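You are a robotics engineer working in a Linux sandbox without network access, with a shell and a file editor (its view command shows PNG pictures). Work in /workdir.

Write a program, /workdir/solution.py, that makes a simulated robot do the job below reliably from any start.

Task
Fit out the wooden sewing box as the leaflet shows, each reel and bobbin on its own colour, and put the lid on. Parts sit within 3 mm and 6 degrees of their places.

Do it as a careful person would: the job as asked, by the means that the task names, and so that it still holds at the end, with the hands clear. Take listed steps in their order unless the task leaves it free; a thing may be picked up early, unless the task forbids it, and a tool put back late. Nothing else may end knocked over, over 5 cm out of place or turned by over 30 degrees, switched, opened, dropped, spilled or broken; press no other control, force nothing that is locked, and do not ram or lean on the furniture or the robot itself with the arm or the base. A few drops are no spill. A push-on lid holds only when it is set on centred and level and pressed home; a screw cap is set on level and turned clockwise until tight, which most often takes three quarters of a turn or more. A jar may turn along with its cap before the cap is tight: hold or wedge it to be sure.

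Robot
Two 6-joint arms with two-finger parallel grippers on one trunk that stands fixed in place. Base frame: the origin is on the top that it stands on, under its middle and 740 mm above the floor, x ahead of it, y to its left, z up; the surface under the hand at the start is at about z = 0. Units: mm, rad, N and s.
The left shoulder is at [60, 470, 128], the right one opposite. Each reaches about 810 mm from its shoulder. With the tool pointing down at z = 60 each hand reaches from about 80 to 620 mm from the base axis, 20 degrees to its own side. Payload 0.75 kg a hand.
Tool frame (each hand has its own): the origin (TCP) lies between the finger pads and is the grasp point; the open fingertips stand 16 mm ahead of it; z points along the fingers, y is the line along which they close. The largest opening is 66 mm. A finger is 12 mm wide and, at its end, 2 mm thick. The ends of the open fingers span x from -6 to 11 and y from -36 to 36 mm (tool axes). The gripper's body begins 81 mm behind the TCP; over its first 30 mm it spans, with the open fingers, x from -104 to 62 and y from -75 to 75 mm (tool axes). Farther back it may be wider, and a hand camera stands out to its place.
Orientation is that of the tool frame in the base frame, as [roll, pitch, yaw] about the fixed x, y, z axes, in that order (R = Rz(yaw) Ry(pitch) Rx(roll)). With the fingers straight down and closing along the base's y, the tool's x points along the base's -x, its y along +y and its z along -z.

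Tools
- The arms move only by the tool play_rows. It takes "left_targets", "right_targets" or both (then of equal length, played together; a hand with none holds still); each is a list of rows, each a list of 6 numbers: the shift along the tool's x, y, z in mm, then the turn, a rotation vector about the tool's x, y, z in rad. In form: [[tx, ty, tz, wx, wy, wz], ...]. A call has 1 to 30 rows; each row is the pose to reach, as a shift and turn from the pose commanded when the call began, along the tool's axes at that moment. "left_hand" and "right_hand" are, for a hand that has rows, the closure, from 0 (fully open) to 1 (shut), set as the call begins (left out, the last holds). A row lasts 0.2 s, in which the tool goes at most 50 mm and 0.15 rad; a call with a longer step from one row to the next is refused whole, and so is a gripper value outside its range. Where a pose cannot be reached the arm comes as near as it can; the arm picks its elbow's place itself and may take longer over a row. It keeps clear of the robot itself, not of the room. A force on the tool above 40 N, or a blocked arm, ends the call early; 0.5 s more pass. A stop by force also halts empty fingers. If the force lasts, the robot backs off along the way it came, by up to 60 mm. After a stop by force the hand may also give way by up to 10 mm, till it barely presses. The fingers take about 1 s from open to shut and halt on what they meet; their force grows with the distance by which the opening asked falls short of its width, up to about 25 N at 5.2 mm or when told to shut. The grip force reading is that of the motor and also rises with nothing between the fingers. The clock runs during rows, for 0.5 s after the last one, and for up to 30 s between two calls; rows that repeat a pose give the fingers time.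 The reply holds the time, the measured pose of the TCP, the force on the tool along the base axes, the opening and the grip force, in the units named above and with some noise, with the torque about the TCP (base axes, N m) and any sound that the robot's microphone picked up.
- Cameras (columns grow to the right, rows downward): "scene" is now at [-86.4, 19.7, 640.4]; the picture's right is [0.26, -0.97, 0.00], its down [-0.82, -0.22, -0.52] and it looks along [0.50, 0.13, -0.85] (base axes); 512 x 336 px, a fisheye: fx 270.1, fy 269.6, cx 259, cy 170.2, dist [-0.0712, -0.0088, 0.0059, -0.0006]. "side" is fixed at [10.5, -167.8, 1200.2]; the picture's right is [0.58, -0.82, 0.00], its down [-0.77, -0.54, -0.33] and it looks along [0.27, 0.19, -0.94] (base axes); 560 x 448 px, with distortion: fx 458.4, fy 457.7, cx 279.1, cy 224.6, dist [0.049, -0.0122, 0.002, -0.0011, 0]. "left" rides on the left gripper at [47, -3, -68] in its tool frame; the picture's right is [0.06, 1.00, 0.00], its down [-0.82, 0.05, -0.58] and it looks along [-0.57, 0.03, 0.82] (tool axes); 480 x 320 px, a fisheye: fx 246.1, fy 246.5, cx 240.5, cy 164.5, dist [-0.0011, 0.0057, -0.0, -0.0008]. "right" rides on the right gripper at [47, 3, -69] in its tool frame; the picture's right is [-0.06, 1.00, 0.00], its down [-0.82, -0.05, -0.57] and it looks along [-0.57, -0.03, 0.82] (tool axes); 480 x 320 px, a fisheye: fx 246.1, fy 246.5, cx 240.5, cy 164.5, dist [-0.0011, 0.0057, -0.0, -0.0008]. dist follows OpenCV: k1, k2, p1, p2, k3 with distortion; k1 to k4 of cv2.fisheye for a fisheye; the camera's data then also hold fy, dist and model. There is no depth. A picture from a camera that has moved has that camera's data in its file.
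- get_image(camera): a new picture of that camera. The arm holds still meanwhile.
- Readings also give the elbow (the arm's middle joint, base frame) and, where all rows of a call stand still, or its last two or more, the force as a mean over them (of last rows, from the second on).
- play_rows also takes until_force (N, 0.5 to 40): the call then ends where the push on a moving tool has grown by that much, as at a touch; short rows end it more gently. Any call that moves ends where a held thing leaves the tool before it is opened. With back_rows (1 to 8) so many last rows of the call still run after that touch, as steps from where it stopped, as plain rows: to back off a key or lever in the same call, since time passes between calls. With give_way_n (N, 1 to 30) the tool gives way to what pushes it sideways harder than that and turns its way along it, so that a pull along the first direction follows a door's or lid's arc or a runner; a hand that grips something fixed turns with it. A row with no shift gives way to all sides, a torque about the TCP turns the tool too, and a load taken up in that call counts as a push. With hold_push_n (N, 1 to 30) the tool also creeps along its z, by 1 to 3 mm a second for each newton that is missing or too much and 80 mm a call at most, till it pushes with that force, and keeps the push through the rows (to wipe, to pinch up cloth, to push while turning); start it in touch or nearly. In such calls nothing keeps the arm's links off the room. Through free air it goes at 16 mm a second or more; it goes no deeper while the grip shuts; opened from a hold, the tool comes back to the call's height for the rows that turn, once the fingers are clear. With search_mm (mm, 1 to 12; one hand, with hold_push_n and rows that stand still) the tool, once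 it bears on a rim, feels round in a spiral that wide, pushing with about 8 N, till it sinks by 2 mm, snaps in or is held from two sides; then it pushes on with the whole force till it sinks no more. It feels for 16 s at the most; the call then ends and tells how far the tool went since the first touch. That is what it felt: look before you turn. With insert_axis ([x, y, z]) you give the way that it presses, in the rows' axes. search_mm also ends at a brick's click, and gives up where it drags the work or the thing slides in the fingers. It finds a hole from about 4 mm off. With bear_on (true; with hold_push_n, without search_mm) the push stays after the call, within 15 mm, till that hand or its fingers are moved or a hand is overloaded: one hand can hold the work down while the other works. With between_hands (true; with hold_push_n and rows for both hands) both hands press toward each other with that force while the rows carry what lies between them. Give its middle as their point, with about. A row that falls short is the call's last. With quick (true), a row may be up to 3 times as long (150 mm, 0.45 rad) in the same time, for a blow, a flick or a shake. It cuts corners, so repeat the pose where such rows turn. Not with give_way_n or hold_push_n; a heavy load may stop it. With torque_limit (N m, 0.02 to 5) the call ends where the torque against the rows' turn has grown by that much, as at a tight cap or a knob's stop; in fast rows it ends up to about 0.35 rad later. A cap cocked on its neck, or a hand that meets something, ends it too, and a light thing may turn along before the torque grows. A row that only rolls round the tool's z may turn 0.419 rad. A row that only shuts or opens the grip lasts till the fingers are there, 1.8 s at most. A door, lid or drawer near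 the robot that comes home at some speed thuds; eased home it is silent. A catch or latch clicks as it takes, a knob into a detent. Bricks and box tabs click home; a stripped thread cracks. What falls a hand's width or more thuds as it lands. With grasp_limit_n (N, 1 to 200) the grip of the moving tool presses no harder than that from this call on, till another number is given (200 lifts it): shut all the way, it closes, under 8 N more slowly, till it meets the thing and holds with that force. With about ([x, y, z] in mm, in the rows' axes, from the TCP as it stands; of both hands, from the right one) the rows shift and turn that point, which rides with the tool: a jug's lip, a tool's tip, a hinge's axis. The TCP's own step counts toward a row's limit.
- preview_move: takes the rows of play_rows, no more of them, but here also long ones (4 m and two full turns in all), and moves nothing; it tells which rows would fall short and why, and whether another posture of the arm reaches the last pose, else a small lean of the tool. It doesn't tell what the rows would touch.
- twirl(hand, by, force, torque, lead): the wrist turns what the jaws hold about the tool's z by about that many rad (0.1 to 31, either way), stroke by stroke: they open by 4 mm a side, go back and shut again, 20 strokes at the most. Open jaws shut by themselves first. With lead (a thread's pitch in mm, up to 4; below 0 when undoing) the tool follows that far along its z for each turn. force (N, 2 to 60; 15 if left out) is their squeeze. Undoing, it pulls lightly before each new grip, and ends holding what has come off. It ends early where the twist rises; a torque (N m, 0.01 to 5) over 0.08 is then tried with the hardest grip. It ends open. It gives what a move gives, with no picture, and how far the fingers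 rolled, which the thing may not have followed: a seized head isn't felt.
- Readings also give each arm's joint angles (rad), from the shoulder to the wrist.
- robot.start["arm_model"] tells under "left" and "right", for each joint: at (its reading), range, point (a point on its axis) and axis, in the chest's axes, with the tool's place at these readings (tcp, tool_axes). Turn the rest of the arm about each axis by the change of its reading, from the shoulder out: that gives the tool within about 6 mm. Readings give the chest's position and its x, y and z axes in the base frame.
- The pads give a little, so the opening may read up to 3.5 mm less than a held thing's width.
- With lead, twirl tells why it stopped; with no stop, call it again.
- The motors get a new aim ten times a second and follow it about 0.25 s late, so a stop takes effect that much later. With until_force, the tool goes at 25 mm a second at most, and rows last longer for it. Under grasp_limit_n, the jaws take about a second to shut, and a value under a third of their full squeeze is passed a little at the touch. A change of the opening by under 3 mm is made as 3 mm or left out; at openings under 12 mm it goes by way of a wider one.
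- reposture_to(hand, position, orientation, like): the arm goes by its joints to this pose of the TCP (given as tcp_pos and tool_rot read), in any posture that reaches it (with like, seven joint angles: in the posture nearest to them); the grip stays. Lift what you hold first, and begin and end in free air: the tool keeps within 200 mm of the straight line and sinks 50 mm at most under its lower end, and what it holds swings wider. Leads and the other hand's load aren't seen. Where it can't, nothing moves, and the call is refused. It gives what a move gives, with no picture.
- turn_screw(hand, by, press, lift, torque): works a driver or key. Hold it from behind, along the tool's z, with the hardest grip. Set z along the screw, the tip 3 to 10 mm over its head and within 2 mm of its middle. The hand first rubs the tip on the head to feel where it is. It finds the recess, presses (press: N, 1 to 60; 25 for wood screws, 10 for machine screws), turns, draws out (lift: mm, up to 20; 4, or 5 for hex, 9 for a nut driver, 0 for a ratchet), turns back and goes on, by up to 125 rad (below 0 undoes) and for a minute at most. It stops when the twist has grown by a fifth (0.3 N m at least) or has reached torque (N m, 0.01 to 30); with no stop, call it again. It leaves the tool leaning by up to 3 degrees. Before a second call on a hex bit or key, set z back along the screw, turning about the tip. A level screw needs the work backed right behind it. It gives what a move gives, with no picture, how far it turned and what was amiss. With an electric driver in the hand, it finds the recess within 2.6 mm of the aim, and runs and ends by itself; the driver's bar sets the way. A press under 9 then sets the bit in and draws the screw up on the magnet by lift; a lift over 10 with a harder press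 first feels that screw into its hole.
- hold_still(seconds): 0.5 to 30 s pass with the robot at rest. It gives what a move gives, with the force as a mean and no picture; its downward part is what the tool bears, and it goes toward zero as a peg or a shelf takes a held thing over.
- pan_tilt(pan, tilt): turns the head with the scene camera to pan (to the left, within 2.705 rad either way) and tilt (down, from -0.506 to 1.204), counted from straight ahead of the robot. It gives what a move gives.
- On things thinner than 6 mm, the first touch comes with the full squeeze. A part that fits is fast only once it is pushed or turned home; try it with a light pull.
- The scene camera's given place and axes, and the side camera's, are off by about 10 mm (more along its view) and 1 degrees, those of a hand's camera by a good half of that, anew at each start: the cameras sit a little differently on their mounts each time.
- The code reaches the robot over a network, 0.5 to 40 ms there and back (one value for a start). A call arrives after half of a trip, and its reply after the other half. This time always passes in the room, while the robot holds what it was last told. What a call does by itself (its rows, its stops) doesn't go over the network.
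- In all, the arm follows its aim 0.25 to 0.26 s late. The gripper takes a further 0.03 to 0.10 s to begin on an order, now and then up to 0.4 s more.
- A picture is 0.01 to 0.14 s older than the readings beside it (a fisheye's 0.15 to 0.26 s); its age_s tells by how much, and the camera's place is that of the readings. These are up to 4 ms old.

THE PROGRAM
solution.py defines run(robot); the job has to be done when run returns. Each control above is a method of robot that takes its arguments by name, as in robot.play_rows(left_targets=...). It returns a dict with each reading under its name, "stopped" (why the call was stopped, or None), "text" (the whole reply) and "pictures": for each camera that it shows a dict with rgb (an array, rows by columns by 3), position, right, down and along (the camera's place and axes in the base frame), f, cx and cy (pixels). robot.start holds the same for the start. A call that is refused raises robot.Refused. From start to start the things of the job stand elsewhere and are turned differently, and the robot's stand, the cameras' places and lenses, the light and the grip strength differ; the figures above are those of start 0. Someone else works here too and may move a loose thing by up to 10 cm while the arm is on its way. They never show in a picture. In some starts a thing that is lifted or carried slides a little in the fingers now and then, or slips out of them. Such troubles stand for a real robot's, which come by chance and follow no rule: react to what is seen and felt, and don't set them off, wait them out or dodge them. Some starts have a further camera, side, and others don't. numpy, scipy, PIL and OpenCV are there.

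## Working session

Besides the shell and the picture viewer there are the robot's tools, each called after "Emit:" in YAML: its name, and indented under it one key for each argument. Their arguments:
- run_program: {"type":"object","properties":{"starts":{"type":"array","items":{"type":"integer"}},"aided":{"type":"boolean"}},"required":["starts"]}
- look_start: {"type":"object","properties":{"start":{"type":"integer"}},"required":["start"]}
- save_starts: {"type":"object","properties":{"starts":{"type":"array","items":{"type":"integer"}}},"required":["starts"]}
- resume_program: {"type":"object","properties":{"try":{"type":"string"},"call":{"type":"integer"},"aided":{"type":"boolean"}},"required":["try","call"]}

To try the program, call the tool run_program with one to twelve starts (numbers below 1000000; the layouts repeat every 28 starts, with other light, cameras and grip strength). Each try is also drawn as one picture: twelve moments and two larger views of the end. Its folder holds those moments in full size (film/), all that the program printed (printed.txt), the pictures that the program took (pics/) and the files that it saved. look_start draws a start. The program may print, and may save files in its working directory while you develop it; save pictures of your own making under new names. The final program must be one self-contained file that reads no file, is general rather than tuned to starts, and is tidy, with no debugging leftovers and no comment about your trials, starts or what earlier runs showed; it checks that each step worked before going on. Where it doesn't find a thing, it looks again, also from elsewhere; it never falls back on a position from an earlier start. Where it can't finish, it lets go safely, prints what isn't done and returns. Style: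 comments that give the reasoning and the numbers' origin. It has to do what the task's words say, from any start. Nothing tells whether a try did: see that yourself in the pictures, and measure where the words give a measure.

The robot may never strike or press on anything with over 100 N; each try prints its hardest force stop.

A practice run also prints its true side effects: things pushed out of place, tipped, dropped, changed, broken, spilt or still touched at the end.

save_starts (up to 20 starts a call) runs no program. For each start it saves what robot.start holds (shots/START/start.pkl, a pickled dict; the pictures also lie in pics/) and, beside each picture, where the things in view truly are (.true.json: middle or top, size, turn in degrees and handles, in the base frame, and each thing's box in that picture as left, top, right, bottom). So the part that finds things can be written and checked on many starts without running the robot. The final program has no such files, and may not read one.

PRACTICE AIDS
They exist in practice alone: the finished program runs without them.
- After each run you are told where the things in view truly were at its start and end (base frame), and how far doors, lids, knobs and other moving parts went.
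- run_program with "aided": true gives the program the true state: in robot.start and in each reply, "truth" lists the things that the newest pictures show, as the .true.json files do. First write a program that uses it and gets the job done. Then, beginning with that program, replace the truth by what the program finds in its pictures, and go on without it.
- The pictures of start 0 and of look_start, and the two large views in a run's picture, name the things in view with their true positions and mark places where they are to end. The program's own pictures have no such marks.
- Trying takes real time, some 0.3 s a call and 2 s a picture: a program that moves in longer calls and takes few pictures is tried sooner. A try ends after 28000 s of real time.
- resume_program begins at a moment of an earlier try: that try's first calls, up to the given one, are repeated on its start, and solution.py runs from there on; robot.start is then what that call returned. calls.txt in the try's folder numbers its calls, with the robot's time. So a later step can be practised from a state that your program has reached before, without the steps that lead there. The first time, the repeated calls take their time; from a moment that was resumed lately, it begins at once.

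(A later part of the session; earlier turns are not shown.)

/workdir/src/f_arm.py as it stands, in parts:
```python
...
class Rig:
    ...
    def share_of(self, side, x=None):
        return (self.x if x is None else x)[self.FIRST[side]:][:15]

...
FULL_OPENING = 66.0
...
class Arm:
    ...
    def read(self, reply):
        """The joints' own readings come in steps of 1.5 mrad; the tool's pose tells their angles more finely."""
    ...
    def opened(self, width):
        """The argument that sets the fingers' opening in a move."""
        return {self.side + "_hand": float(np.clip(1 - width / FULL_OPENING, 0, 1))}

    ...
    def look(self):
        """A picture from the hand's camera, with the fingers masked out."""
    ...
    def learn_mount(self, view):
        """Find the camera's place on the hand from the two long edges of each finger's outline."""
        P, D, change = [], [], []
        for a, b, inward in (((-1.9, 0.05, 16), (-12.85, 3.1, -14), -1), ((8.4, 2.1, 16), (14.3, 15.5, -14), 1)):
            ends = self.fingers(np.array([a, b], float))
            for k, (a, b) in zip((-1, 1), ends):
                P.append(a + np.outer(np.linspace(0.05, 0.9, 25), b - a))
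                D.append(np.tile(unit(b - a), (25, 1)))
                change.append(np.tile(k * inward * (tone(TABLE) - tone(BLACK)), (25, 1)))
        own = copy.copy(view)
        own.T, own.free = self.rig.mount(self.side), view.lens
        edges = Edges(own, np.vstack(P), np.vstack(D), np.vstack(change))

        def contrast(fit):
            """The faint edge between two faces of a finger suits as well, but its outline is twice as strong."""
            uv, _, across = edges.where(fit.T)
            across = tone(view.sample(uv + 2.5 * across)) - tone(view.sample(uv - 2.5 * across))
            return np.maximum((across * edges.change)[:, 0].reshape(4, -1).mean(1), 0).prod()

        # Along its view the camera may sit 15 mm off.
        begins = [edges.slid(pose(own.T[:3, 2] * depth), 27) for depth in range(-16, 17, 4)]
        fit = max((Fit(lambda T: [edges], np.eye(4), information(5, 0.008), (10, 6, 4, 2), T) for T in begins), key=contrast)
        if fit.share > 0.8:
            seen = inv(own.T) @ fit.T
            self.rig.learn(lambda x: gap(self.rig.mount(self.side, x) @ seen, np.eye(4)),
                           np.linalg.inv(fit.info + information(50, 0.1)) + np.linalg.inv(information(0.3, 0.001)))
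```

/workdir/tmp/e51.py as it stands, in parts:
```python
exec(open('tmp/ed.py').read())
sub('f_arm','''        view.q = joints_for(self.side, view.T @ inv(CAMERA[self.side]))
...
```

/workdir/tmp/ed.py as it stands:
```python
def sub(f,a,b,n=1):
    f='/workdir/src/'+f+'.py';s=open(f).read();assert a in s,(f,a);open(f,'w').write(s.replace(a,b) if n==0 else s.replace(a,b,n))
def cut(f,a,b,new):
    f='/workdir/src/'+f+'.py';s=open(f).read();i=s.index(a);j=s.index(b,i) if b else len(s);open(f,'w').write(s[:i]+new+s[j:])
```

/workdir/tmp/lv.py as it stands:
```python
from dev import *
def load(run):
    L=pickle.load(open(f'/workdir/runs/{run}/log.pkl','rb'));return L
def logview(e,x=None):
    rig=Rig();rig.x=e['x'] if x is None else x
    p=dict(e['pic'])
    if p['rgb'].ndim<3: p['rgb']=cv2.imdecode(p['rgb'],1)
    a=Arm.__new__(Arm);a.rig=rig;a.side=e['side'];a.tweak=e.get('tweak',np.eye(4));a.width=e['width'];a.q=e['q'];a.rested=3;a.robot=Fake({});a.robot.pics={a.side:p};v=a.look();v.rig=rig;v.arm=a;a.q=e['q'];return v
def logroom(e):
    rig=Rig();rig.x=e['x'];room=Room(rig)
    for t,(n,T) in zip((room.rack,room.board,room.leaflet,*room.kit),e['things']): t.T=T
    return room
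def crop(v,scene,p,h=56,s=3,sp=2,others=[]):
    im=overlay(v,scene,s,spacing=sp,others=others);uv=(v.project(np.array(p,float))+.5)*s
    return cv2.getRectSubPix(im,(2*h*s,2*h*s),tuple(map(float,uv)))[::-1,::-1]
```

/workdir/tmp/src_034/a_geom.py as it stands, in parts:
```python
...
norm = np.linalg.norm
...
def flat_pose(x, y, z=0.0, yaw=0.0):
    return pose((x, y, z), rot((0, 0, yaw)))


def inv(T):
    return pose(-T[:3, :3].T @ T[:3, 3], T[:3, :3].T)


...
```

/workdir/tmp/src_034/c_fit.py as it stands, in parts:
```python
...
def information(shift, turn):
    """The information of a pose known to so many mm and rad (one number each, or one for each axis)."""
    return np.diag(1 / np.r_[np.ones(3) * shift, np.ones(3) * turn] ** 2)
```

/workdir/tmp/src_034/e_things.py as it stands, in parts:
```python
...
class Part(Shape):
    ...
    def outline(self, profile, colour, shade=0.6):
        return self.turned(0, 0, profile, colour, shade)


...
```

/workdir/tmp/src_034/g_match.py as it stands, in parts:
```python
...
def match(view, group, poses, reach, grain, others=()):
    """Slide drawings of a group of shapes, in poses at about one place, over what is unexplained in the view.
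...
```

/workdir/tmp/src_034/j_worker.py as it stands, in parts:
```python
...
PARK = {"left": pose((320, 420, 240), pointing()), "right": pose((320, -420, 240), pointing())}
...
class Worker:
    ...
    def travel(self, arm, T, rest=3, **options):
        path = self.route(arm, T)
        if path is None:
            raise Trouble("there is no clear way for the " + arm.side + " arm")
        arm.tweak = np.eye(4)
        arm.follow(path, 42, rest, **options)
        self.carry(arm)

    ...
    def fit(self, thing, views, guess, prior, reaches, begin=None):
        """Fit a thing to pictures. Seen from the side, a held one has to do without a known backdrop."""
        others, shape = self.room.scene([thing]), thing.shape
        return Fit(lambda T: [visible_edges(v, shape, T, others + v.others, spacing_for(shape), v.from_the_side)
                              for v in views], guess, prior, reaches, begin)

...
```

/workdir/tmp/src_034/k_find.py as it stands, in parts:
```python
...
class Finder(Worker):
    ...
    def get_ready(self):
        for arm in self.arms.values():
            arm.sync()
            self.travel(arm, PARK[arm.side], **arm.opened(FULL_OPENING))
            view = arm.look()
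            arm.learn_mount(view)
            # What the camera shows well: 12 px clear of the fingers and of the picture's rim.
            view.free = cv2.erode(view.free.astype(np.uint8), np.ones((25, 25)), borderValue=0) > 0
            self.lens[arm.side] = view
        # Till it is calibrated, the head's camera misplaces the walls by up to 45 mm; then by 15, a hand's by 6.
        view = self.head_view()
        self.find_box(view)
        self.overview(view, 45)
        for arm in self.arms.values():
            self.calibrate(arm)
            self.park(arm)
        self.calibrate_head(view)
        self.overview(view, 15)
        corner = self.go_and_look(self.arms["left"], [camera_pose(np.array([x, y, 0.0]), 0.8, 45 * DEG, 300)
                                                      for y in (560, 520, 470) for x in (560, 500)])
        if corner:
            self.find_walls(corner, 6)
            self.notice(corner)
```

```bash
cd /workdir; cat > tmp/e1.py <<'E'
exec(open('tmp/ed.py').read())
sub('f_arm','''from the two long edges of each finger's outline."""''','''from the two long edges of each finger. Returns whether they show."""''')
sub('f_arm','''np.linalg.inv(information(0.3, 0.001)))
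''','''np.linalg.inv(information(0.3, 0.001)))
        return fit.share > 0.8
''')
sub('k_find','''            self.travel(arm, PARK[arm.side], **arm.opened(FULL_OPENING))
            view = arm.look()
            arm.learn_mount(view)
''','''            # Something dark behind a finger hides its outline; then the hand turns aside.
            for turn in (0, 0.5, -0.5):
                self.travel(arm, PARK[arm.side] @ flat_pose(0, 0, 0, turn), **arm.opened(FULL_OPENING))
                view = arm.look()
                if arm.learn_mount(view):
                    break
''')
E
./py tmp/e1.py; cat > tmp/t8.py <<'E'
exec(open('tmp/lv.py').read())
np.set_printoptions(precision=1,suppress=True,linewidth=200)
t0=time.time()
for r,side,e,x2,xe,x16 in pickle.load(open('tmp/mounts.pkl','rb')):
    v=logview(e,np.zeros(33));a=v.arm;ok=a.learn_mount(v);x=a.rig.share_of(side)
    if not ok or norm(x[6:9]-x2[6:9])>0.5: print(r,side,ok,'replay',x[6:9],x[9:12]*1000,'run',x2[6:9],x2[9:12]*1000,'end',xe[6:9],xe[9:12]*1000)
print(time.time()-t0)
E
./py tmp/t8.py; cat runs/034_start98/notes.txt | sed -n 1,140p | cut -c1-170
```

```text
032_start4 left True replay [-2.6 -1.8 -7.6] [-2.  -0.9 -2.2] run [ 0.5 -4.3  1.8] [-1.1 -2.8 18.8] end [ 1.8 -5.3  0.8] [ -8.5 -22.9  15.1]
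033_start4 left True replay [-2.6 -1.8 -7.6] [-2.  -0.9 -2.2] run [ 0.5 -4.3  1.7] [-1.1 -2.8 18.9] end [-0.2 -3.4 -6.6] [ -8.4 -22.9  13.3]
034_start99 left True replay [-3.4 -3.7 -0.8] [-0.4 -2.   0.9] run [-0.2 -6.3  8.6] [-0.5 -3.2 23. ] end [-0.6 -3.9 -1.2] [ -3.5 -31.   16.1]
12.086958646774292
  2 box 0.79
  2 rack 0.79
  2 lid 0.74
  2 wall 0 747.00
  2 wall 1 651.00
  3 calibrate left (1784, (0.86), 1)
  4 calibrate left (1735, (0.9), 7)
  5 calibrate left (1740, (0.86), 12)
  5 calibrate left None
  6 calibrate left (1628, (0.85), 28)
  7 calibrate left (1698, (0.85), 29)
  8 calibrate right (1711, (0.86), 3)
  9 calibrate right (1900, (0.88), 3)
 10 calibrate right (1806, (0.88), 1)
 11 calibrate right (1637, (0.86), 4)
 12 calibrate right (1657, (0.89), 1)
 13 calibrate right (1649, (0.9), 3)
 13 head 1359 0.86 [-19.6  -9.9  23.9  -0.9   0.4   0.6]
 13 rack 0.85
 13 lid 0.92
 13 wall 0 747.00
 13 wall 1 645.00
 14 wall 0 747.00
 14 wall 1 645.00
 14 found green reel 0.86 [346. 553.  22.] 0.01
 15 large rack 40 1.00 0.75 394 0.86 [1.3 0.7]
 15 large rack 40 1.00 0.72 360 0.74 [1.4 0.8]
 15 large lid 40 0.51 0.46 218 0.99 [-1.8  1.5]
 15 sweep right 255.47 0.85
 16 large leaflet 40 0.42 0.39 503 0.50 [-3.5 -0.3]
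 16 found needle case 0.91 [163. 246.   8.] 1.60
 16 found yellow reel 0.86 [426. 159.  22.] 0.04
 16 found red bobbin 0.79 [337. 286.  18.] 1.59
 16 sweep right 293.94 0.75
 17 large lid 40 0.95 0.75 377 0.95 [-1.5 -1. ]
 17 sweep right 242.86 0.64
 18 large board 40 0.90 0.40 329 0.53 [-0.4  3.8]
 18 check green reel 0.82 0.86
 18 check red bobbin 0.77 0.79
 18 check needle case 0.68 0.91
 18 found pincushion 0.94 [267. 520.  21.] 0.21
 18 found yellow bobbin 0.82 [335. 340.  14.] 0.02
 18 found tape measure 0.80 [213. 278.  14.] 0.33
 18 found thimble 0.64 [229. 394.  19.] 0.05
 18 found thimble 0.64 [335. 462.  19.] 0.03
 18 sweep left 233.22 0.50
 19 large leaflet 40 0.37 0.26 475 0.33 [-1.9  6.3]
 19 large leaflet 125 0.37 0.22 473 0.32 [-1.8  5.2]
 19 check yellow reel 0.71 0.86
 19 check red bobbin 0.88 0.81
 19 check tape measure 0.78 0.80
 19 check needle case 0.54 0.90
 19 found red reel 0.89 [556. 315.  22.] 0.03
 19 found blue reel 0.82 [460. 362.  13.] 1.64
 19 sweep left 216.06 0.43
 20 check yellow reel 0.81 0.88
 20 check needle case 0.58 0.90
 20 sweep left 162.66 0.37
 21 check green reel 0.86 0.88
 21 check pincushion 0.90 0.94
 21 found blue bobbin 0.67 [335. 467.  18.] 1.59
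 21 sweep left 148.88 0.31
 22 check green reel 0.86 0.90
 22 check blue reel 0.79 0.82
 22 check red reel 0.83 0.89
 22 check blue bobbin 0.75 0.67
 22 found thimble 0.49 [685. 296.   9.] 1.67
 22 sweep left 106.08 0.27
 23 sweep left 84.25 0.23
 24 sweep right 80.57 0.18
 25 large lid 40 0.85 0.85 399 0.98 [1.9 0. ]
 25 sweep right 98.18 0.14
 26 large leaflet 40 0.37 0.39 558 0.39 [ 1.3 -0.2]
 26 large leaflet 125 0.37 0.37 558 0.39 [ 1.3 -0.2]
 26 sweep right 53.95 0.12
 27 check yellow reel 0.84 0.90
 27 check red reel 0.87 0.90
 27 check yellow bobbin 0.87 0.82
 27 check blue bobbin 0.83 0.77
 27 check red bobbin 0.86 0.90
 27 check thimble 0.26 0.49
 27 found green bobbin 0.88 [333. 403.  21.] 0.05
 27 sweep left 38.12 0.11
 28 check red bobbin 0.83 0.90
 28 check tape measure 0.74 0.82
 28 found thimble 0.77 [230. 391.  11.] 0.01
 28 sweep left 46.28 0.08
 28 == long divider right seat 4.69 [ 361.1 -209.3    8. ] 0.00
 29 refit long divider 148 0.66 [-1.3 -0.2 -0.1]
 30 refit long divider 118 0.81 [ 0.7  0.1 -0.7]
 30 grasp [-0.3 -0.3 -3.2] 3.00
 31 load 28 0.43 0.43 [-0.1  0.1  0.   0.5  0.  -0.2] w 3.00
 31 stands [(88, (0.41)), (87, (0.43))]
 31 spin 0.04 [0.]
 32 load 28 0.50 0.50 [-0.  -0.   0.  -0.2 -0.   0. ] w 3.00
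 33 helper 0.81
 35 load 188 0.70 0.70 [ 0.5  0.2  0.4 -0.3  0.4  0. ] w 3.00
 35 arrive [(765, (0.83)), (1191, (0.81))]
 37 load 208 0.68 0.68 [-0.  -0.  -0.1 -0.   0.   0. ] w 3.00
 37 off [ 0.2 -0.8 62.1] [-0.1 -0.1 -0. ] [ 4.8 10.6  1.5]
 37 over 62.25
 39 load 217 0.57 0.57 [ 0.3 -0.1 -0.1  0.1  0.2  0.1] w 3.00
 39 off [-0.  -0.1 54.7] [0.4 0.3 0. ] [-0.2 -1.9  1.5]
 41 load 207 0.67 0.67 [-0.1  0.1  0.1 -0.1 -0.2 -0.1] w 3.00
 41 off [ 0.1  0.4 62.6] [-0.   0.2  0.1] [0.2 2.  2.8]
 41 over 62.98
 43 load 225 0.68 0.68 [-0.2 -0.2 -0.7  0.2  0.   0.1] w 3.00
 43 off [-0.3  0.6 45.9] [0.1 0.  0. ] [1.5 1.1 3.3]
 45 load 227 0.72 0.72 [ 0.  -0.   0.   0.1 -0.  -0. ] w 3.00
 45 off [-0.5 -0.2 40.7] [ 0.2  0.2 -0. ] [1.6 0.4 3.5]
 45 off [-0.5 -0.2 40.7] [ 0.2  0.2 -0. ] [1.6 0.4 3.5]
 47 load 144 0.67 0.67 [ 0.3  0.   0.9 -0.1  0.2 -0.1] w 3.10
 47 off [ 0.3  0.6 -1. ] [ 0.1 -0.1 -0. ] [ 0.8  2.3 14.4]
 47 attempts 2
 48 sits long divider 1 94 0.69 0.65 0.90 0.46 1.53
 48 == short divider right hand 6.76 [ 361.5 -145.3    8. ] 0.00
 49 refit short divider 102 0.66 [-1.4 -0.6 -0.3]
 50 refit short divider 101 0.62 [-1.5 -0.  -1. ]
 50 grasp [ 0.1 -0.4 -0.8] 3.00
 51 load 23 0.83 0.83 [-0.9 -0.1 -0.2  0.4  0.5 -0.1] w 3.00
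 51 stands [(143, (0.81)), (143, (0.81))]
 52 load 26 0.96 0.96 [-0.   0.2  0.  -0.2  0.   0. ] w 3.00
 53 refit short divider 96 0.76 [ 1.1  0.1 -0.7]
 54 refit short divider 35 0.91 [ 0.3 -0.1 -0.2]
 54 grasp [-0.3  0.5 -5.8] 3.00
 55 load 57 0.53 0.53 [-0.2  0.2 -0.6 -0.3 -0.1  0. ] w 3.00
 55 spin 1.94 [1.9]
 56 load 53 0.45 0.76 [-1.6  0.3 -1.9 -0.3 -1.1 -0.1] w 3.00
 57 helper 0.82
 59 load 191 0.64 0.64 [-0.7 -0.4 -0.7  0.2  0.9 -0.1] w 3.00
 59 arrive [(780, (0.88)), (907, (0.81))]
 61 load 203 0.65 0.65 [-0.   0.1 -0.  -0.1  0.  -0. ] w 3.00
 61 off [-0.1 -0.6 62.7] [-0.2 -0.  -0.1] [ 0.2 -0.7  2.6]
 61 over 62.70
 63 load 201 0.74 0.74 [ 2.9 -0.  -2.2  0.2  7.   0.3] w 3.00
 63 off [ 1.9  0.2 48.7] [ 0.3 -7.  -0.4] [-1.1 -2.1  3.9]
 65 load 200 0.70 0.70 [ 0.6 -0.  -0.5 -0.1  0.9 -0.1] w 3.00
 65 off [ 1.6 -0.5 63.6] [-0.2 -0.9  0.1] [ 0.2 -1.1  2.9]
 65 over 64.97
 67 load 200 0.73 0.73 [ 3.2  0.  -3.1  0.1  8.   0. ] w 3.00
```

```bash
cd /workdir; cat src/e_things.py; sed -n 140,200p runs/034_start98/notes.txt | cut -c1-150
```

```text
# ----------------------------------------------------------------------------------------------
# The kit. Sizes in mm, as measured in hand-camera pictures; z = 0 is each thing's underside.
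# ----------------------------------------------------------------------------------------------
COLOURS = {"yellow": (200, 160, 45), "green": (72, 114, 65), "blue": (66, 80, 122), "red": (160, 55, 47)}
# Places in the box, as the leaflet shows them: x along it, y toward the side with the reels.
FLOOR, BLOCK_TOP, POST_TOP, LINER_TOP, RIM = 10.3, 38.0, 29.7, 62.1, 67.7
REEL_PEGS = {"yellow": (-68, 44), "green": (68, 44), "blue": (108, 44), "red": (-108, 44)}
BOBBIN_PINS = {"yellow": (19, 63), "green": (-19, 25), "blue": (19, 25), "red": (-19, 63)}
TAPE_RING, CUSHION_RING, NEEDLE_SOCKET, THIMBLE_POST = (88, -44), (-88, -44), (20, -44), (-20, -44)


def box_shape():
    s, slot = Shape(), 2.15
    s.block((-135, 135), (-91, 91), (2.7, FLOOR), FELT, edges=False).solid((-135, 135), (-91, 91), (0, FLOOR))
    for k in (-1, 1):
        s.block((-140, 140), sorted((k * 90.7, k * 96)), (2.7, RIM), WOOD, 0.5)
        s.block(sorted((k * 134.7, k * 140)), (-90.7, 90.7), (2.7, RIM), WOOD, 0.5)
        for x in ((-134.7, -44 - slot), (-44 + slot, 44 - slot), (44 + slot, 134.7)):
            s.block(x, sorted((k * 86, k * 90.7)), (FLOOR, LINER_TOP), WOOD, 0.5)
        for y in ((-86, -slot), (slot, 86)):
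            s.block(sorted((k * 130, k * 134.7)), y, (FLOOR, LINER_TOP), WOOD, 0.5)
        # The slots for the dividers lie in shadow.
        for x in (-44, 44):
            s.block((x - slot, x + slot), sorted((k * 86.1, k * 90.7)), (FLOOR, 59), DIM, 0.5, False)
        s.block(sorted((k * 130.1, k * 134.7)), (-slot, slot), (FLOOR, 59), DIM, 0.5, False)
        for x, y, top in ((130, 86, LINER_TOP), (135, 91, RIM)):
            s.solid((-140, 140), (k * y, k * 96), (0, top)).solid((k * x, k * 140), (-96, 96), (0, top))
    s.block((-38, 38), (6, 82), (FLOOR, BLOCK_TOP), WOOD, 0.45).solid((-38, 38), (6, 82), (0, BLOCK_TOP))
    for colour, (x, y) in REEL_PEGS.items():
        s.turned(x, y, [(17.1, FLOOR + 0.2), (5.3, FLOOR + 0.2)], COLOURS[colour])
        s.turned(x, y, [(2.8, FLOOR), (2.8, 42.3), (1.6, 43.8), (0, 43.8)], WOOD).post(x, y, (0, 44), 3)
    for colour, (x, y) in BOBBIN_PINS.items():
        s.turned(x, y, [(13.7, BLOCK_TOP + 0.2), (4.3, BLOCK_TOP + 0.2)], COLOURS[colour])
        s.turned(x, y, [(2.3, BLOCK_TOP), (2.3, 50.8), (1.3, 51.8), (0, 51.8)], BRASS).post(x, y, (0, 52), 3)
    for place, inner, outer, top in ((TAPE_RING, 25.35, 29.1, 18.4), (CUSHION_RING, 25.35, 29.1, 18.4),
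                                     (NEEDLE_SOCKET, 10.25, 13.45, 30.3)):
        s.turned(*place, [(outer, FLOOR), (outer, top), (inner, top), (inner, FLOOR)], WOOD, 0.45)
        s.post(*place, (0, top), outer)
    s.turned(*THIMBLE_POST, [(11.9, FLOOR), (11.9, POST_TOP), (5, POST_TOP), (5, 46.8), (0, 46.8)], WOOD, 0.5)
    return s.post(*THIMBLE_POST, (0, POST_TOP), 12).post(*THIMBLE_POST, (0, 47), 5)


def rack_shape():
    s, colour = Shape(), (185, 150, 100)
    s.block((-75, 75), (-48, 48), (0, 8), colour, 0.55).solid((-75, 75), (-48, 48), (0, 8))
    for x in (-55, 55):
        for y in ((-48, -34.4), (-29.6, -2.4), (2.4, 29.6), (34.4, 48)):
            s.block((x - 8, x + 8), y, (8, 26), colour, 0.55)
        s.solid((x - 8, x + 8), (-48, 48), (0, 26))
    return s


def board_shape():
    """The board that the bobbins come on, with its row of pins, row of pegs, post and ring."""
    s, colour = Shape(), (215, 182, 126)
    s.block((-104, 104), (-123, 123), (0, 8), colour, 0.55).solid((-104, 104), (-123, 123), (0, 8))
    for x, y, r, top in [(x, y, 2, top) for x, top in ((8, 24), (71, 22)) for y in (-90, -30, 30, 90)] + [(-61, 27, 3.5, 22)]:
        s.turned(x, y, [(r, 8), (r, top), (0, top)], WOOD, 0.45).post(x, y, (0, top), r + 0.5)
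    return s.turned(-62, -22, [(12.7, 8), (12.7, 24), (10.2, 24), (10.2, 8)], WOOD, 0.4).post(-62, -22, (0, 24), 13)


def leaflet_shape():
    """The card, drawn lying flat, with its pictures; LEAFLET_LEAN stands it up, facing along -x."""
    s, dark, pale = Shape(), (115, 85, 50), (165, 135, 105)
    s.block((-208, 208), (4, 305), (-2, 0), PAPER).solid((-208, 208), (0, 305), (-40, 0))
    for u, v, colour in (((-168, -96), (197, 247), dark), ((-33, 37), (197, 247), pale), ((99, 169), (197, 247), pale),
                         ((-168, -96), (109, 159), pale), ((-64, 69), (102, 163), pale), ((99, 169), (109, 159), pale),
                         ((-168, -98), (21, 72), pale), ((-42, 48), (25, 87), dark), ((86, 186), (16, 84), dark),
                         ((-196, 107), (279, 297), (140, 128, 112))):
        s.block(u, v, (0, 0.01), colour)
    return s


class Part(Shape):
    """A shape that gets picked up and fitted.

    width: between the pads. holds: places (x, z) on it for the pads, the best first.
    Heights above its seat: at gate it can catch on the box, under free it is past that, at drop it is let go.
    clear: a score above which a picture surely shows it."""

    def __init__(self, width, height, colour, holds, gate, free, drop, half_length=0.0):
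        super().__init__()
        self.width, self.height, self.holds, self.half_length = width, height, holds, half_length
        self.colour, self.gate, self.free, self.clear = colour, gate, free, 0.75
        self.round, self.flat, self.flips, self.topples = not half_length, width < 10, False, 90 * DEG
        # The poses, in its seat's axes, in which it may be let go. A wide part leaves the fingers
        # little room: if need be it is let go higher, or leaning.
        self.leaves = [pose(UP * drop)] + [pose(UP * (drop + 4), rot(np.array(w) * 5 * DEG)) for w in (
            (0, 0, 0), (1, 1, 0), (1, -1, 0), (-1, 1, 0), (-1, -1, 0)) if width > 40]
        if self.round:
            self.post(0, 0, (0, height), width / 2)

    def outline(self, profile, colour, shade=0.6):
        return self.turned(0, 0, profile, colour, shade)


def reel_shape(colour):
    s = Part(28, 44, colour, [(0, 35), (0, 27)], gate=33.5, free=29, drop=3)
    s.flips = True
    for z, k in ((0, 1), (44, -1)):
        s.outline([(3.25, z), (4.4, z)], WOOD).outline([(4.4, z), (11.3, z)], colour)
        s.outline([(11.3, z), (13.9, z + k * 0.5), (13.9, z + k * 3.05), (12.95, z + k * 3.05)], WOOD, 0.7)
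    return s.outline([(3.25, 0), (3.25, 44)], DIM).outline([(12.95, 3.05), (12.95, 40.95)], colour, 0.5)


def bobbin_shape(colour):
    s = Part(20.4, 12, colour, [(0, 10)], gate=13.8, free=9.5, drop=3)
    s.flips = True
    s.outline([(2.9, 12), (10.15, 12), (10.15, 11), (9.65, 11), (9.65, 1), (10.15, 1)], colour, 0.6)
    return s.outline([(10.15, 1), (10.15, 0), (2.9, 0)], colour, 0.4).outline([(2.9, 0), (2.9, 12)], DIM)


def tape_shape():
    s = Part(48.5, 21, (215, 125, 136), [(0, 18.5)], gate=8.1, free=14, drop=5.5)
    s.outline([(0, 0), (22, 0), (24.25, 1.7), (24.25, 17.1), (20.8, 20.5), (7.7, 20.5)], s.colour, 0.7)
    return s.outline([(7.7, 20.5), (7.7, 21), (0, 21)], (215, 205, 185))


def needle_case_shape():
    s = Part(17.5, 50.5, (95, 68, 45), [(0, 40), (0, 31)], gate=20, free=15, drop=3)
    s.dull = True
    s.outline([(0, 0), (7.3, 0), (8.6, 1.5), (8.6, 31), (8.75, 31)], s.colour, 0.7)
    s.outline([(8.75, 31), (8.75, 34)], BRASS, 0.8)
    return s.outline([(8.75, 34), (8.75, 45.8), (7.3, 49), (0, 50.5)], s.colour, 0.7)


def thimble_shape():
    s = Part(18, 22, (195, 185, 168), [(0, 14)], gate=17, free=12, drop=2)
    s.shiny, s.topples, s.clear = True, 96 * DEG, 0.62
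    s.outline([(8.3, 0), (9.6, 0), (9.5, 2), (6.5, 20.8), (0, 22)], s.colour, 0.58)
    return s.outline([(8.3, 0), (5.5, 20), (0, 20)], (50, 46, 42))


def pincushion_shape():
    s = Part(48.6, 34.5, (145, 47, 44), [(0, 19.5), (0, 24)], gate=8.1, free=14, drop=5)
    s.outline([(0, 0), (12, 0), (17.5, 2.5), (21, 5.5), (23, 9), (24.3, 14), (24.3, 18), (23.6, 22), (22, 27),
               (19.5, 30), (16.5, 32), (12, 33.7), (7.1, 34.5)], s.colour, 0.8)
    return s.outline([(7.1, 34.5), (0, 34.5)], (65, 90, 58))


def divider_shape(half_length, notches, notched_above):
    holds = [(x, 36.5) for x in (0, -20, 20, -35, 35, -55, 55, -66, 66) if not notched_above or abs(abs(x) - 44) > 15]
    colour = (185, 150, 100)
    s = Part(4, 44, colour, holds, gate=51.8, free=50.3, drop=0, half_length=half_length)
    whole, cut = ((0, 22), (22, 44)) if notched_above else ((22, 44), (0, 22))
    s.block((-half_length, half_length), (-2, 2), whole, colour, 0.55)
    ends = [-half_length, *[x + k * 2.3 for x in notches for k in (-1, 1)], half_length]
    for x in zip(ends[::2], ends[1::2]):
        s.block(x, (-2, 2), cut, colour, 0.55)
    return s.solid((-half_length, half_length), (-2, 2), (0, 44))


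def lid_shape():
    colour = (200, 150, 90)
    s = Part(28, 36, colour, [(0, 26)], gate=5.6, free=4.1, drop=0, half_length=134)
    for k in (-1, 1):
        s.block((-134, 134), sorted((k * 69.9, k * 89.8)), (0, 7), colour, 0.5)
        s.block(sorted((k * 114, k * 134)), (-69.9, 69.9), (0, 7), colour, 0.5)
    s.block((-11, 11), (-69.9, 69.9), (0, 7), colour, 0.5).solid((-134, 134), (-90, 90), (0, 7)).post(0, 0, (0, 37), 14)
    return s.outline([(7, 7), (7, 13.2), (12.4, 19), (14.1, 24), (13.9, 29), (11.2, 34.2), (0, 36)], (75, 45, 28), 0.8)


BOX, RACK, BOARD, LEAFLET, LID = box_shape(), rack_shape(), board_shape(), leaflet_shape(), lid_shape()
LONG_DIVIDER, SHORT_DIVIDER = divider_shape(133.8, (-44, 44), True), divider_shape(89.8, (0,), False)
LYING_DIVIDER = [pose((0, 22 * k, 2), rot((k * np.pi / 2, 0, 0))) for k in (1, -1)]
LEAFLET_LEAN = pose(R=rot((0, 0, -np.pi / 2)) @ rot((60 * DEG, 0, 0)))


class Thing:
    """A shape in the room at the pose T (None while unknown), perhaps with a seat in the box.

    score: how well a hand camera's picture last bore that pose out. last: where it was before it went missing."""

    def __init__(self, name, shape, seat=None):
        self.name, self.shape, self.seat = name, shape, seat
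        self.T, self.score, self.last, self.not_at = None, 0.0, None, []
        self.seated = self.handled = False

    def lose(self):
        self.last = self.last if self.T is None else self.T
        self.T, self.seated, self.score = None, False, 0.0

    @property
    def middle(self):
        return apply(self.T, (0, 0, self.shape.height / 2))


def kit():
    """The things to fit, in the leaflet's order."""
    things = [Thing("long divider", LONG_DIVIDER, flat_pose(0, 0, FLOOR))]
    things += [Thing("short divider", SHORT_DIVIDER, flat_pose(x, 0, FLOOR, np.pi / 2)) for x in (-44, 44)]
    things += [Thing(c + " reel", reel_shape(COLOURS[c]), flat_pose(*p, FLOOR)) for c, p in REEL_PEGS.items()]
    things += [Thing(c + " bobbin", bobbin_shape(COLOURS[c]), flat_pose(*p, BLOCK_TOP)) for c, p in BOBBIN_PINS.items()]
    return things + [Thing("tape measure", tape_shape(), flat_pose(*TAPE_RING, FLOOR)),
                     Thing("needle case", needle_case_shape(), flat_pose(*NEEDLE_SOCKET, FLOOR)),
                     Thing("thimble", thimble_shape(), flat_pose(*THIMBLE_POST, POST_TOP)),
                     Thing("pincushion", pincushion_shape(), flat_pose(*CUSHION_RING, FLOOR)),
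                     Thing("lid", LID, flat_pose(0, 0, LINER_TOP))]


 67 load 200 0.73 0.73 [ 3.2  0.  -3.1  0.1  8.   0. ] w 3.00
 67 off [ 3.   0.3 47.8] [-0.  -8.1 -0.2] [ 0.7 -2.5  3.9]
 69 load 199 0.62 0.62 [ 0.4  0.1 -0.4 -0.1  0.3 -0. ] w 3.00
 69 off [ 0.9 -0.2 63. ] [-0.4 -0.4  0.2] [ 1.2 -2.5  2.9]
 69 over 63.61
 71 load 196 0.71 0.71 [ 2.3 -0.  -3.   0.3  7.1  0.2] w 3.10
 71 off [ 2.5  0.4 49.3] [ 0.3 -7.2 -0.2] [ 2.5 -2.5  4. ]
 73 load 195 0.62 0.62 [ 0.1  0.1 -0.4 -0.3  0.2 -0.2] w 3.00
 73 off [ 1.  -1.3 62.7] [-0.3 -0.3  0.5] [ 0.3 -1.7  3.2]
 73 over 63.21
 75 load 193 0.73 0.73 [ 2.2 -0.  -3.8  0.3  8.2  0.5] w 3.10
 75 off [ 0.3  0.2 47.4] [ 0.  -8.  -0.4] [-2.8 -5.4  4.7]
 77 load 197 0.61 0.61 [-0.4  0.2 -0.4 -0.6  0.4 -0.5] w 3.00
 77 off [ 2.4  0.2 62.7] [-0.5 -0.4  0.8] [ 0.7 -2.1  2.7]
 77 over 63.34
 79 load 187 0.65 0.65 [ 0.5 -0.  -1.   0.4  2.1  0.2] w 3.00
 79 off [-1.1 -0.2 47.7] [ 0.2 -1.9 -0.3] [-4.1 -3.2  4.8]
 81 load 190 0.64 0.64 [-0.   0.  -0.  -0.3 -0.2 -0.3] w 3.00
 81 off [ 1.2 -1.3 63.2] [-0.4 -0.1  0.5] [ 2.1 -1.6  3.1]
 81 over 63.36
 83 load 183 0.68 0.68 [ 0.3  0.1 -1.2  0.1  2.3  0.2] w 3.00
 83 off [-1.3  0.4 46.3] [-0.3 -1.9 -0.1] [-5.  -1.7  0.6]
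 85 load 180 0.67 0.67 [-0.  -0.  -0.3  0.1  0.8  0.1] w 3.00
 85 off [-1.5  0.2 40.4] [-0.2 -1.6  0.1] [-8.7  2.4  1.3]
 85 off [-1.5  0.2 40.4] [-0.2 -1.6  0.1] [-8.7  2.4  1.3]
 87 load 142 0.89 0.89 [ 0.3  0.2 -0.7  0.5  0.   0.4] w 3.10
 87 off [-2.3 -0.9 11.4] [-0.6  0.1  0.3] [-1.4  2.9 20.5]
 89 load 134 0.83 0.83 [ 0.1 -0.2  0.3 -0.4  0.2 -0.4] w 3.10
 89 off [-1.6 -0.1 12.3] [-0.4 -0.   0.2] [-4.8  1.8 14.3]
 91 load 128 0.77 0.77 [ 0.  -0.1 -0.2 -0.1 -0.1 -0.1] w 3.10
 91 off [-1.3 -0.3 12.7] [-0.   0.3  0.1] [-9.7 12.2 13.9]
 93 load 131 0.82 0.82 [-0.4  0.1  0.9  0.2 -0.5  0.2] w 3.10
 93 off [-1.6 -0.1 12. ] [-0.8  0.   0.1] [-6.9  4.7 -0.3]
 95 load 186 0.60 0.60 [-0.3  0.1 -0.  -0.3 -0.3 -0.2] w 3.00
 95 off [ 0.6  0.4 62.6] [-0.3 -0.2  0.5] [ 1.  -1.4  2.3]
 95 over 62.82
 97 load 179 0.69 0.69 [ 0.4 -0.1 -1.3  0.3  2.8  0.1] w 3.00
 97 off [-1.2 -0.5 45.2] [ 0.1 -2.8 -0.1] [-1.7 -4.   3.5]
 99 load 174 0.69 0.69 [ 0.2 -0.1 -0.7  0.2  1.5 -0. ] w 3.10
 99 off [-0.8 -0.3 44.2] [-0.3 -2.9  0. ] [-5.6  0.5  5.4]
101 load 177 0.64 0.64 [-0.2 -0.1  0.2 -0.5 -0.2 -0. ] w 3.00
101 off [ 1.7 -1.6 65.8] [-0.9 -0.6  0.4] [0.3 0.8 2.1]
101 over 66.70
103 load 176 0.68 0.68 [-0.   0.1 -0.3  0.2  0.4  0.1] w 3.10
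103 off [-1.3 -0.3 48.1] [ 0.3 -0.2 -0.1] [-8.8  5.   3.1]
105 load 160 0.66 0.66 [ 0.1 -0.1 -0.6  0.1  1.   0. ] w 3.10
105 off [-0.8 -0.3 41.1] [-0.1 -1.1 -0.2] [-5.4  3.2  5.8]
105 off [-0.8 -0.3 41.1] [-0.1 -1.1 -0.2] [-5.4  3.2  5.8]
107 load 118 0.81 0.81 [ 0.7  0.1 -1.2  0.1  0.4  0.2] w 3.00
107 off [-1.  -0.5 15.5] [-0.2 -0.1  0.4] [-5.1  2.3 19.4]
109 load 113 0.84 0.84 [ 0.2 -0.1  0.1 -0.3  0.4 -0.3] w 3.10
109 off [-0.5 -0.2 15.7] [-0.1 -0.3 -0.1] [-5.   4.  18.4]
111 load 120 0.85 0.85 [-0.6 -0.   0.7  0.1 -0.5 -0.1] w 3.10
111 off [-0.8 -0.3 18.3] [-0.4  0.2 -0. ] [-0.5  0.2  0.4]
113 load 121 0.77 0.77 [-0.3  0.1  0.2 -0.  -0.3  0. ] w 3.10
113 off [-1.1 -0.2 23.1] [-0.4 -0.1  0. ] [-6.3  6.8  0.6]
115 load 176 0.68 0.68 [ 0.  -0.1  0.4 -0.2  0.2  0.1] w 3.00
115 off [-0.1  1.  62.5] [-0.4 -0.5  0.2] [ 1.  -1.3  2.5]
115 over 63.24
117 load 166 0.75 0.75 [-0.1  0.  -0.3  0.1  0.5 -0.1] w 3.00
117 off [-0.9 -0.4 49.6] [-0.  -0.4 -0.3] [-1.8 -2.4  5.9]
```

```bash
cd /workdir; cat > tmp/t10.py <<'E'
import glob,re,collections
st=collections.defaultdict(list)
for f in sorted(glob.glob('/workdir/runs/03[0-4]*/notes.txt')):
    cur=None
    for l in open(f):
        m=re.match(r'\s*\d+ == (.*?) (left|right) ',l)
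        if m: cur=m.group(1)
        m=re.match(r'\s*\d+ attempts (\d+)',l)
        if m: st[cur.split()[-1] if 'div' not in cur else cur].append(int(m.group(1)))
        if 'TROUBLE' in l: print(f.split('/')[-2],cur,l.strip()[:100])
for k,v in st.items(): print(k,len(v),sorted(collections.Counter(v).items()))
E
./py tmp/t10.py
```

```text
030_start33 blue reel 142 TROUBLE no hand can get at the blue reel
030_start81 tape measure 133 TROUBLE the tape measure has been moved
030_start82 green reel 134 TROUBLE no hand can get at the blue reel
030_start82 green reel 137 TROUBLE no hand can get at the blue reel
030_start82 green reel 140 TROUBLE no hand can get at the blue reel
030_start82 green reel 143 TROUBLE no hand can get at the blue reel
030_start82 green reel 146 TROUBLE no hand can get at the blue reel
030_start82 pincushion 225 TROUBLE no hand can get at the blue reel
030_start82 pincushion 228 TROUBLE no hand can get at the blue reel
030_start82 pincushion 231 TROUBLE no hand can get at the blue reel
030_start82 pincushion 234 TROUBLE no hand can get at the blue reel
030_start82 pincushion 237 TROUBLE no hand can get at the blue reel
030_start85 short divider 43 TROUBLE the other hand can't take the short divider
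030_start85 short divider 46 TROUBLE the other hand can't take the short divider
030_start91 thimble 215 TROUBLE the thimble has been moved
030_start92 yellow bobbin 120 TROUBLE the yellow bobbin would not go in
030_start92 yellow bobbin 128 TROUBLE the yellow bobbin would not go in
030_start95 red bobbin 135 TROUBLE the red bobbin would not go in
030_start95 red bobbin 143 TROUBLE the red bobbin would not go in
030_start95 red bobbin 151 TROUBLE the red bobbin would not go in
030_start95 red bobbin 159 TROUBLE the red bobbin would not go in
031_start85 blue reel 106 TROUBLE the blue reel would not go in
031_start92 yellow reel 93 TROUBLE the yellow reel has been moved
033_start0 short divider 70 TROUBLE injected slip
033_start0 short divider 82 TROUBLE the fingers missed the short divider
033_start0 yellow bobbin 111 TROUBLE injected slip
033_start0 blue bobbin 123 TROUBLE injected slip
033_start0 tape measure 136 TROUBLE injected slip
033_start0 lid 150 TROUBLE injected slip
033_start10 long divider 21 TROUBLE injected slip
033_start10 green reel 88 TROUBLE injected slip
033_start10 red bobbin 109 TROUBLE injected slip
033_start10 tape measure 125 TROUBLE injected slip
033_start10 lid 138 TROUBLE injected slip
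033_start13 short divider 62 TROUBLE injected slip
033_start13 short divider 68 TROUBLE the fingers missed the short divider
033_start13 short divider 72 TROUBLE the fingers missed the short divider
033_start13 short divider 74 TROUBLE the fingers missed the short divider
033_start13 short divider 76 TROUBLE the fingers missed the short divider
033_start13 green reel 78 TROUBLE injected slip
033_start13 yellow bobbin 107 TROUBLE injected slip
033_start13 pincushion 117 TROUBLE injected slip
033_start3 short divider 65 TROUBLE injected slip
033_start3 yellow reel 90 TROUBLE injected slip
033_start3 blue bobbin 110 TROUBLE injected slip
033_start3 thimble 125 TROUBLE injected slip
033_start3 thimble 214 TROUBLE the fingers missed the thimble
033_start3 thimble 219 TROUBLE the fingers missed the thimble
033_start3 thimble 267 TROUBLE the thimble is not to be found
033_start3 lid 310 TROUBLE injected slip
033_start4 long divider 28 TROUBLE injected slip
033_start4 short divider 133 TROUBLE the short divider would not go in
033_start4 short divider 194 TROUBLE the short divider would not go in
033_start4 short divider 195 TROUBLE there is no room for the hand as it holds the short divider
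033_start4 short divider 196 TROUBLE there is no room for the hand as it holds the short divider
033_start4 yellow bobbin 239 TROUBLE injected slip
033_start4 green bobbin 252 TROUBLE injected slip
033_start4 tape measure 262 TROUBLE injected slip
033_start4 lid 284 TROUBLE injected slip
033_start5 long divider 27 TROUBLE injected slip
033_start5 long divider 38 TROUBLE the other hand can't take the long divider
033_start5 long divider 43 TROUBLE the other hand can't take the long divider
033_start5 long divider 48 TROUBLE the other hand can't take the long divider
033_start5 long divider 53 TROUBLE the other hand can't take the long divider
033_start5 long divider 58 TROUBLE the other hand can't take the long divider
033_start5 long divider 63 TROUBLE the other hand can't take the long divider
033_start5 long divider 68 TROUBLE the other hand can't take the long divider
033_start6 long divider 23 TROUBLE injected slip
033_start6 long divider 29 TROUBLE the fingers missed the long divider
033_start6 long divider 29 TROUBLE no hand can get at the long divider
033_start6 long divider 29 TROUBLE no hand can get at the long divider
033_start6 long divider 29 TROUBLE no hand can get at the long divider
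033_start6 green reel 34 TROUBLE injected slip
033_start6 red bobbin 56 TROUBLE injected slip
033_start6 tape measure 81 TROUBLE injected slip
033_start6 tape measure 186 TROUBLE the tape measure is not to be found
033_start6 tape measure 251 TROUBLE the tape measure is not to be found
033_start6 tape measure 294 TROUBLE the tape measure is not to be found
033_start6 tape measure 367 TROUBLE the tape measure is not to be found
033_start6 tape measure 432 TROUBLE the tape measure is not to be found
033_start6 tape measure 474 TROUBLE the tape measure is not to be found
033_start6 tape measure 546 TROUBLE the tape measure is not to be found
033_start6 tape measure 591 TROUBLE the tape measure is not to be found
033_start6 tape measure 672 TROUBLE the tape measure is not to be found
033_start9 long divider 23 TROUBLE injected slip
033_start9 blue reel 93 TROUBLE injected slip
033_start9 red reel 106 TROUBLE injected slip
033_start9 tape measure 126 TROUBLE injected slip
033_start9 lid 135 TROUBLE injected slip
034_start103 tape measure 151 TROUBLE the tape measure has been moved
034_start107 short divider 69 TROUBLE the arm was held back
034_start109 green reel 97 TROUBLE the green reel has been moved
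034_start111 red reel 111 TROUBLE the red reel would not go in
034_start96 short divider 39 TROUBLE stopped in row 5 (right hand): the held thing left the tool; the commanded pose is now th
034_start96 short divider 50 TROUBLE the other hand can't take the short divider
034_start96 lid 405 TROUBLE the lid would not go in
034_start96 lid 406 TROUBLE there is no room for the hand as it holds the lid
034_start96 lid 407 TROUBLE there is no room for the hand as it holds the lid
034_start96 lid 408 TROUBLE there is no room for the hand as it holds the lid
034_start96 lid 410 TROUBLE stopped in row 6 (right hand): the force on the tool passed its limit at 45 N (the readi
034_start98 short divider 141 TROUBLE the short divider would not go in
034_start98 short divider 142 TROUBLE there is no room for the hand as it holds the short divider
034_start98 short divider 143 TROUBLE there is no room for the hand as it holds the short divider
034_start98 short divider 144 TROUBLE there is no room for the hand as it holds the short divider
034_start99 short divider 110 TROUBLE the short divider would not go in
034_start99 short divider 175 TROUBLE the short divider would not go in
034_start99 short divider 176 TROUBLE there is no room for the hand as it holds the short divider
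034_start99 short divider 177 TROUBLE there is no room for the hand as it holds the short divider
034_start99 pincushion 334 TROUBLE the arm was held back
034_start99 pincushion 335 TROUBLE the arm was held back
034_start99 pincushion 336 TROUBLE the arm was held back
034_start99 pincushion 337 TROUBLE the arm was held back
034_start99 pincushion 338 TROUBLE the arm was held back
long divider 39 [(1, 18), (2, 18), (3, 1), (4, 2)]
short divider 69 [(1, 40), (2, 23), (3, 3), (5, 2), (8, 1)]
reel 112 [(1, 102), (2, 8), (5, 1), (6, 1)]
bobbin 117 [(1, 102), (2, 11), (3, 4)]
measure 30 [(1, 30)]
case 27 [(1, 26), (3, 1)]
thimble 29 [(1, 29)]
pincushion 27 [(1, 27)]
lid 30 [(1, 6), (2, 10), (3, 6), (4, 4), (5, 2), (6, 1), (10, 1)]
```

```bash
cd /workdir; for r in 034_start100 034_start102 034_start103 034_start105 034_start107 034_start108 034_start109 034_start110 034_start111 032_start0 032_start1 032_start3; do echo $r; awk '/== lid/{p=1} p' runs/$r/notes.txt | grep -E ' off |attempts' | awk '!s[$0]++' | cut -c1-90 | grep -vE 'off \[[^]]* 1[5-9]\.[0-9 ]\]'; done
```

```text
034_start100
197 off [-0.1 -0.4 11. ] [-0.4 -0.  -0.1] [ 5.1 11.4 -1.4]
199 off [1.  0.4 9.5] [ 0.3 -0.2 -0.1] [ 3.3  5.9 -1. ]
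201 off [-0.7 -0.2 14.3] [-0.1 -0.1  0.2] [ 4.9 10.1 -0.7]
203 off [-0.3  0.1  7.6] [ 0.5 -0.2 -0.3] [1.8 4.  0.2]
207 off [ 0.2 -0.3  1.6] [-0.1  0.  -0. ] [-2.3 -3.7 -0.8]
209 off [0.1 1.  1.3] [-0.1 -0.   0.1] [-1.3 -1.   8.9]
209 attempts 3
234 off [ 0.8 -0.4  6.1] [-0.6 -0.3  0. ] [ 1.2 -3.5  1.2]
238 off [ 0.8 -0.6 10.9] [-0.7 -0.4  0. ] [-1.2 -0.4 -1. ]
242 off [ 0.4 -0.7  1.3] [ 0.3 -0.2 -0. ] [ 3.  -6.3  9.5]
244 off [ 0.4 -0.6  1.5] [ 0.3 -0.2 -0.1] [ 1.8 -3.8 10.3]
246 off [-0.4  0.5  1.1] [ 0.1 -0.2  0.1] [ 5.1 -9.1  1.8]
246 attempts 3
034_start102
210 off [ 0.6 -0.3 13.4] [ 0.2 -0.1  0.4] [0.5 2.5 1. ]
212 off [-0.   1.1  3.6] [1.6 0.  0.1] [1.7 2.8 8.2]
216 off [-0.7  1.4  4.1] [ 1.8  0.1 -0.1] [ 2.5  8.  11.8]
218 off [ 1.7  1.5 13.2] [ 0.5  0.7 -0.2] [1.2 3.5 1.9]
220 off [-0.8 -0.1  1.1] [-0.4  0.   0.1] [-0.9  4.   5.1]
222 off [-0.7  0.1  0.9] [-0.2  0.  -0. ] [ 1.3  5.6 12.3]
222 attempts 3
034_start103
226 off [-0.3 -1.1 13.7] [-0.3 -0.2 -0.1] [2.2 1.3 0.5]
228 off [-0.8 -0.1  0.6] [ 0.1 -0.1 -0.1] [3.  7.1 4.5]
230 off [-0.8 -0.2  0.6] [ 0.  -0.1 -0.1] [2.5 7.8 7.6]
230 attempts 1
034_start105
190 off [-1.1  3.  12.6] [ 0.3  0.1 -0.1] [0.9 2.5 1.7]
192 off [-0.3 -0.4  0.9] [0.3 0.1 0.3] [ 2.8 -0.2 10.5]
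194 off [-0.4 -0.2  0.9] [0.4 0.1 0.3] [ 1.8  0.7 11.9]
194 attempts 1
034_start107
217 off [ 2.4 -0.7 12.3] [ 0.1 -0.4  0. ] [0.7 1.7 0.7]
219 off [-1.3  0.1  3.5] [-0.   1.2  0. ] [3.1 4.9 8.1]
221 off [ 1.4 -1.3 13.6] [-0.6 -0.   0.1] [0.3 0.5 0.7]
223 off [-0.9 -0.   3.5] [ 0.   1.2 -0.2] [1.6 2.  9.4]
225 off [ 1.7  0.9 14.3] [-0.3  0.  -0.3] [0.1 1.1 1.2]
227 off [0.  0.2 1.9] [ 0.2  0.1 -0.2] [-0.9 -3.7 -0.6]
229 off [0.  0.7 1. ] [ 0.3 -0.   0.1] [ 0.4 -3.3  6.6]
229 attempts 3
034_start108
198 off [-0.4  0.  10.7] [-0.2 -0.4  0.1] [-2.4 -4.7 -1.2]
202 off [ 0.8 -0.2  3.7] [-0.2 -1.2 -0.1] [ 3.5  2.  11.3]
204 off [-0.3  0.3 14.2] [ 0.2 -0.6  0.1] [0.1 0.7 1.4]
206 off [ 0.5 -0.9  3.8] [ 0.2 -0.5  0.1] [-1.3 -4.6  2.2]
208 off [ 0.2 -1.  14. ] [-0.2 -0.   0.1] [ 3.3  9.  -1.8]
210 off [ 0.  -0.6  6.1] [-0.3 -0.5  0.1] [-2.3 -4.1 -2.8]
214 off [ 0.4  0.5 13. ] [-0.3 -0.3 -0.1] [-3.4 -6.6 -3.1]
218 off [ 0.1 -1.   0.9] [-0.1  0.2  0.2] [1.7 2.1 3.8]
220 off [ 0.3 -0.5  0.8] [-0.1  0.3  0.2] [ 2.  -0.2  9. ]
220 attempts 6
034_start109
191 off [-0.4  1.5 14.7] [ 0.2 -0.1 -0.1] [ 5.5 11.4 -0.7]
193 off [-0.5  0.7  9.5] [-0.3  0.2  0.1] [1.8 1.7 0.4]
197 off [-0.6 -0.2  2.4] [-0.   0.  -0.2] [0.7 0.7 1.5]
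199 off [-0.9 -0.2  1. ] [ 0.   0.4 -0.4] [ 2.9  0.9 14.4]
201 off [-0.9 -0.4  1.7] [-0.2  0.3 -0.4] [ 4.   5.5 -1.1]
203 off [-0.6 -0.4  1.2] [-0.3  0.3 -0.2] [ 3.1  4.4 12.5]
205 off [-0.1 -0.2  1. ] [-0.   0.3 -0.2] [-0.2 -2.6  8.8]
205 attempts 2
034_start110
238 off [-1.6 -0.1  3.5] [-0.1  1.3  0.1] [4.  6.7 7.4]
240 off [ 1.5  0.  13. ] [-0.2  0.5 -0.4] [1.6 1.6 1.8]
242 off [-0.3 -0.4  1.3] [-0.1  0.   0.1] [-0.3 -0.3  0.7]
244 off [-0.5  0.   0.4] [-0.   0.2  0.3] [ 2.7  2.  11.7]
244 attempts 2
034_start111
206 off [ 0.  -0.4  5.2] [0.3 0.1 0.2] [ 2.4  3.4 -0.4]
210 off [ 1.3 -1.  11.4] [-0.2 -0.5  0.3] [3.5 6.7 0.4]
212 off [-1.7  0.7 14.8] [0.1 0.3 0.2] [1.7 3.  1. ]
214 off [ 1.4 -0.1  3.8] [-0.1 -1.2 -0.1] [1.9 4.8 7.8]
218 off [ 1.  -0.9  1.1] [-0.   0.1  0.2] [2.5 3.2 9.8]
220 off [ 1.2 -0.3  0.9] [0.1 0.1 0.1] [ 4.2  5.9 11.8]
220 attempts 4
032_start0
032_start1
032_start3
```

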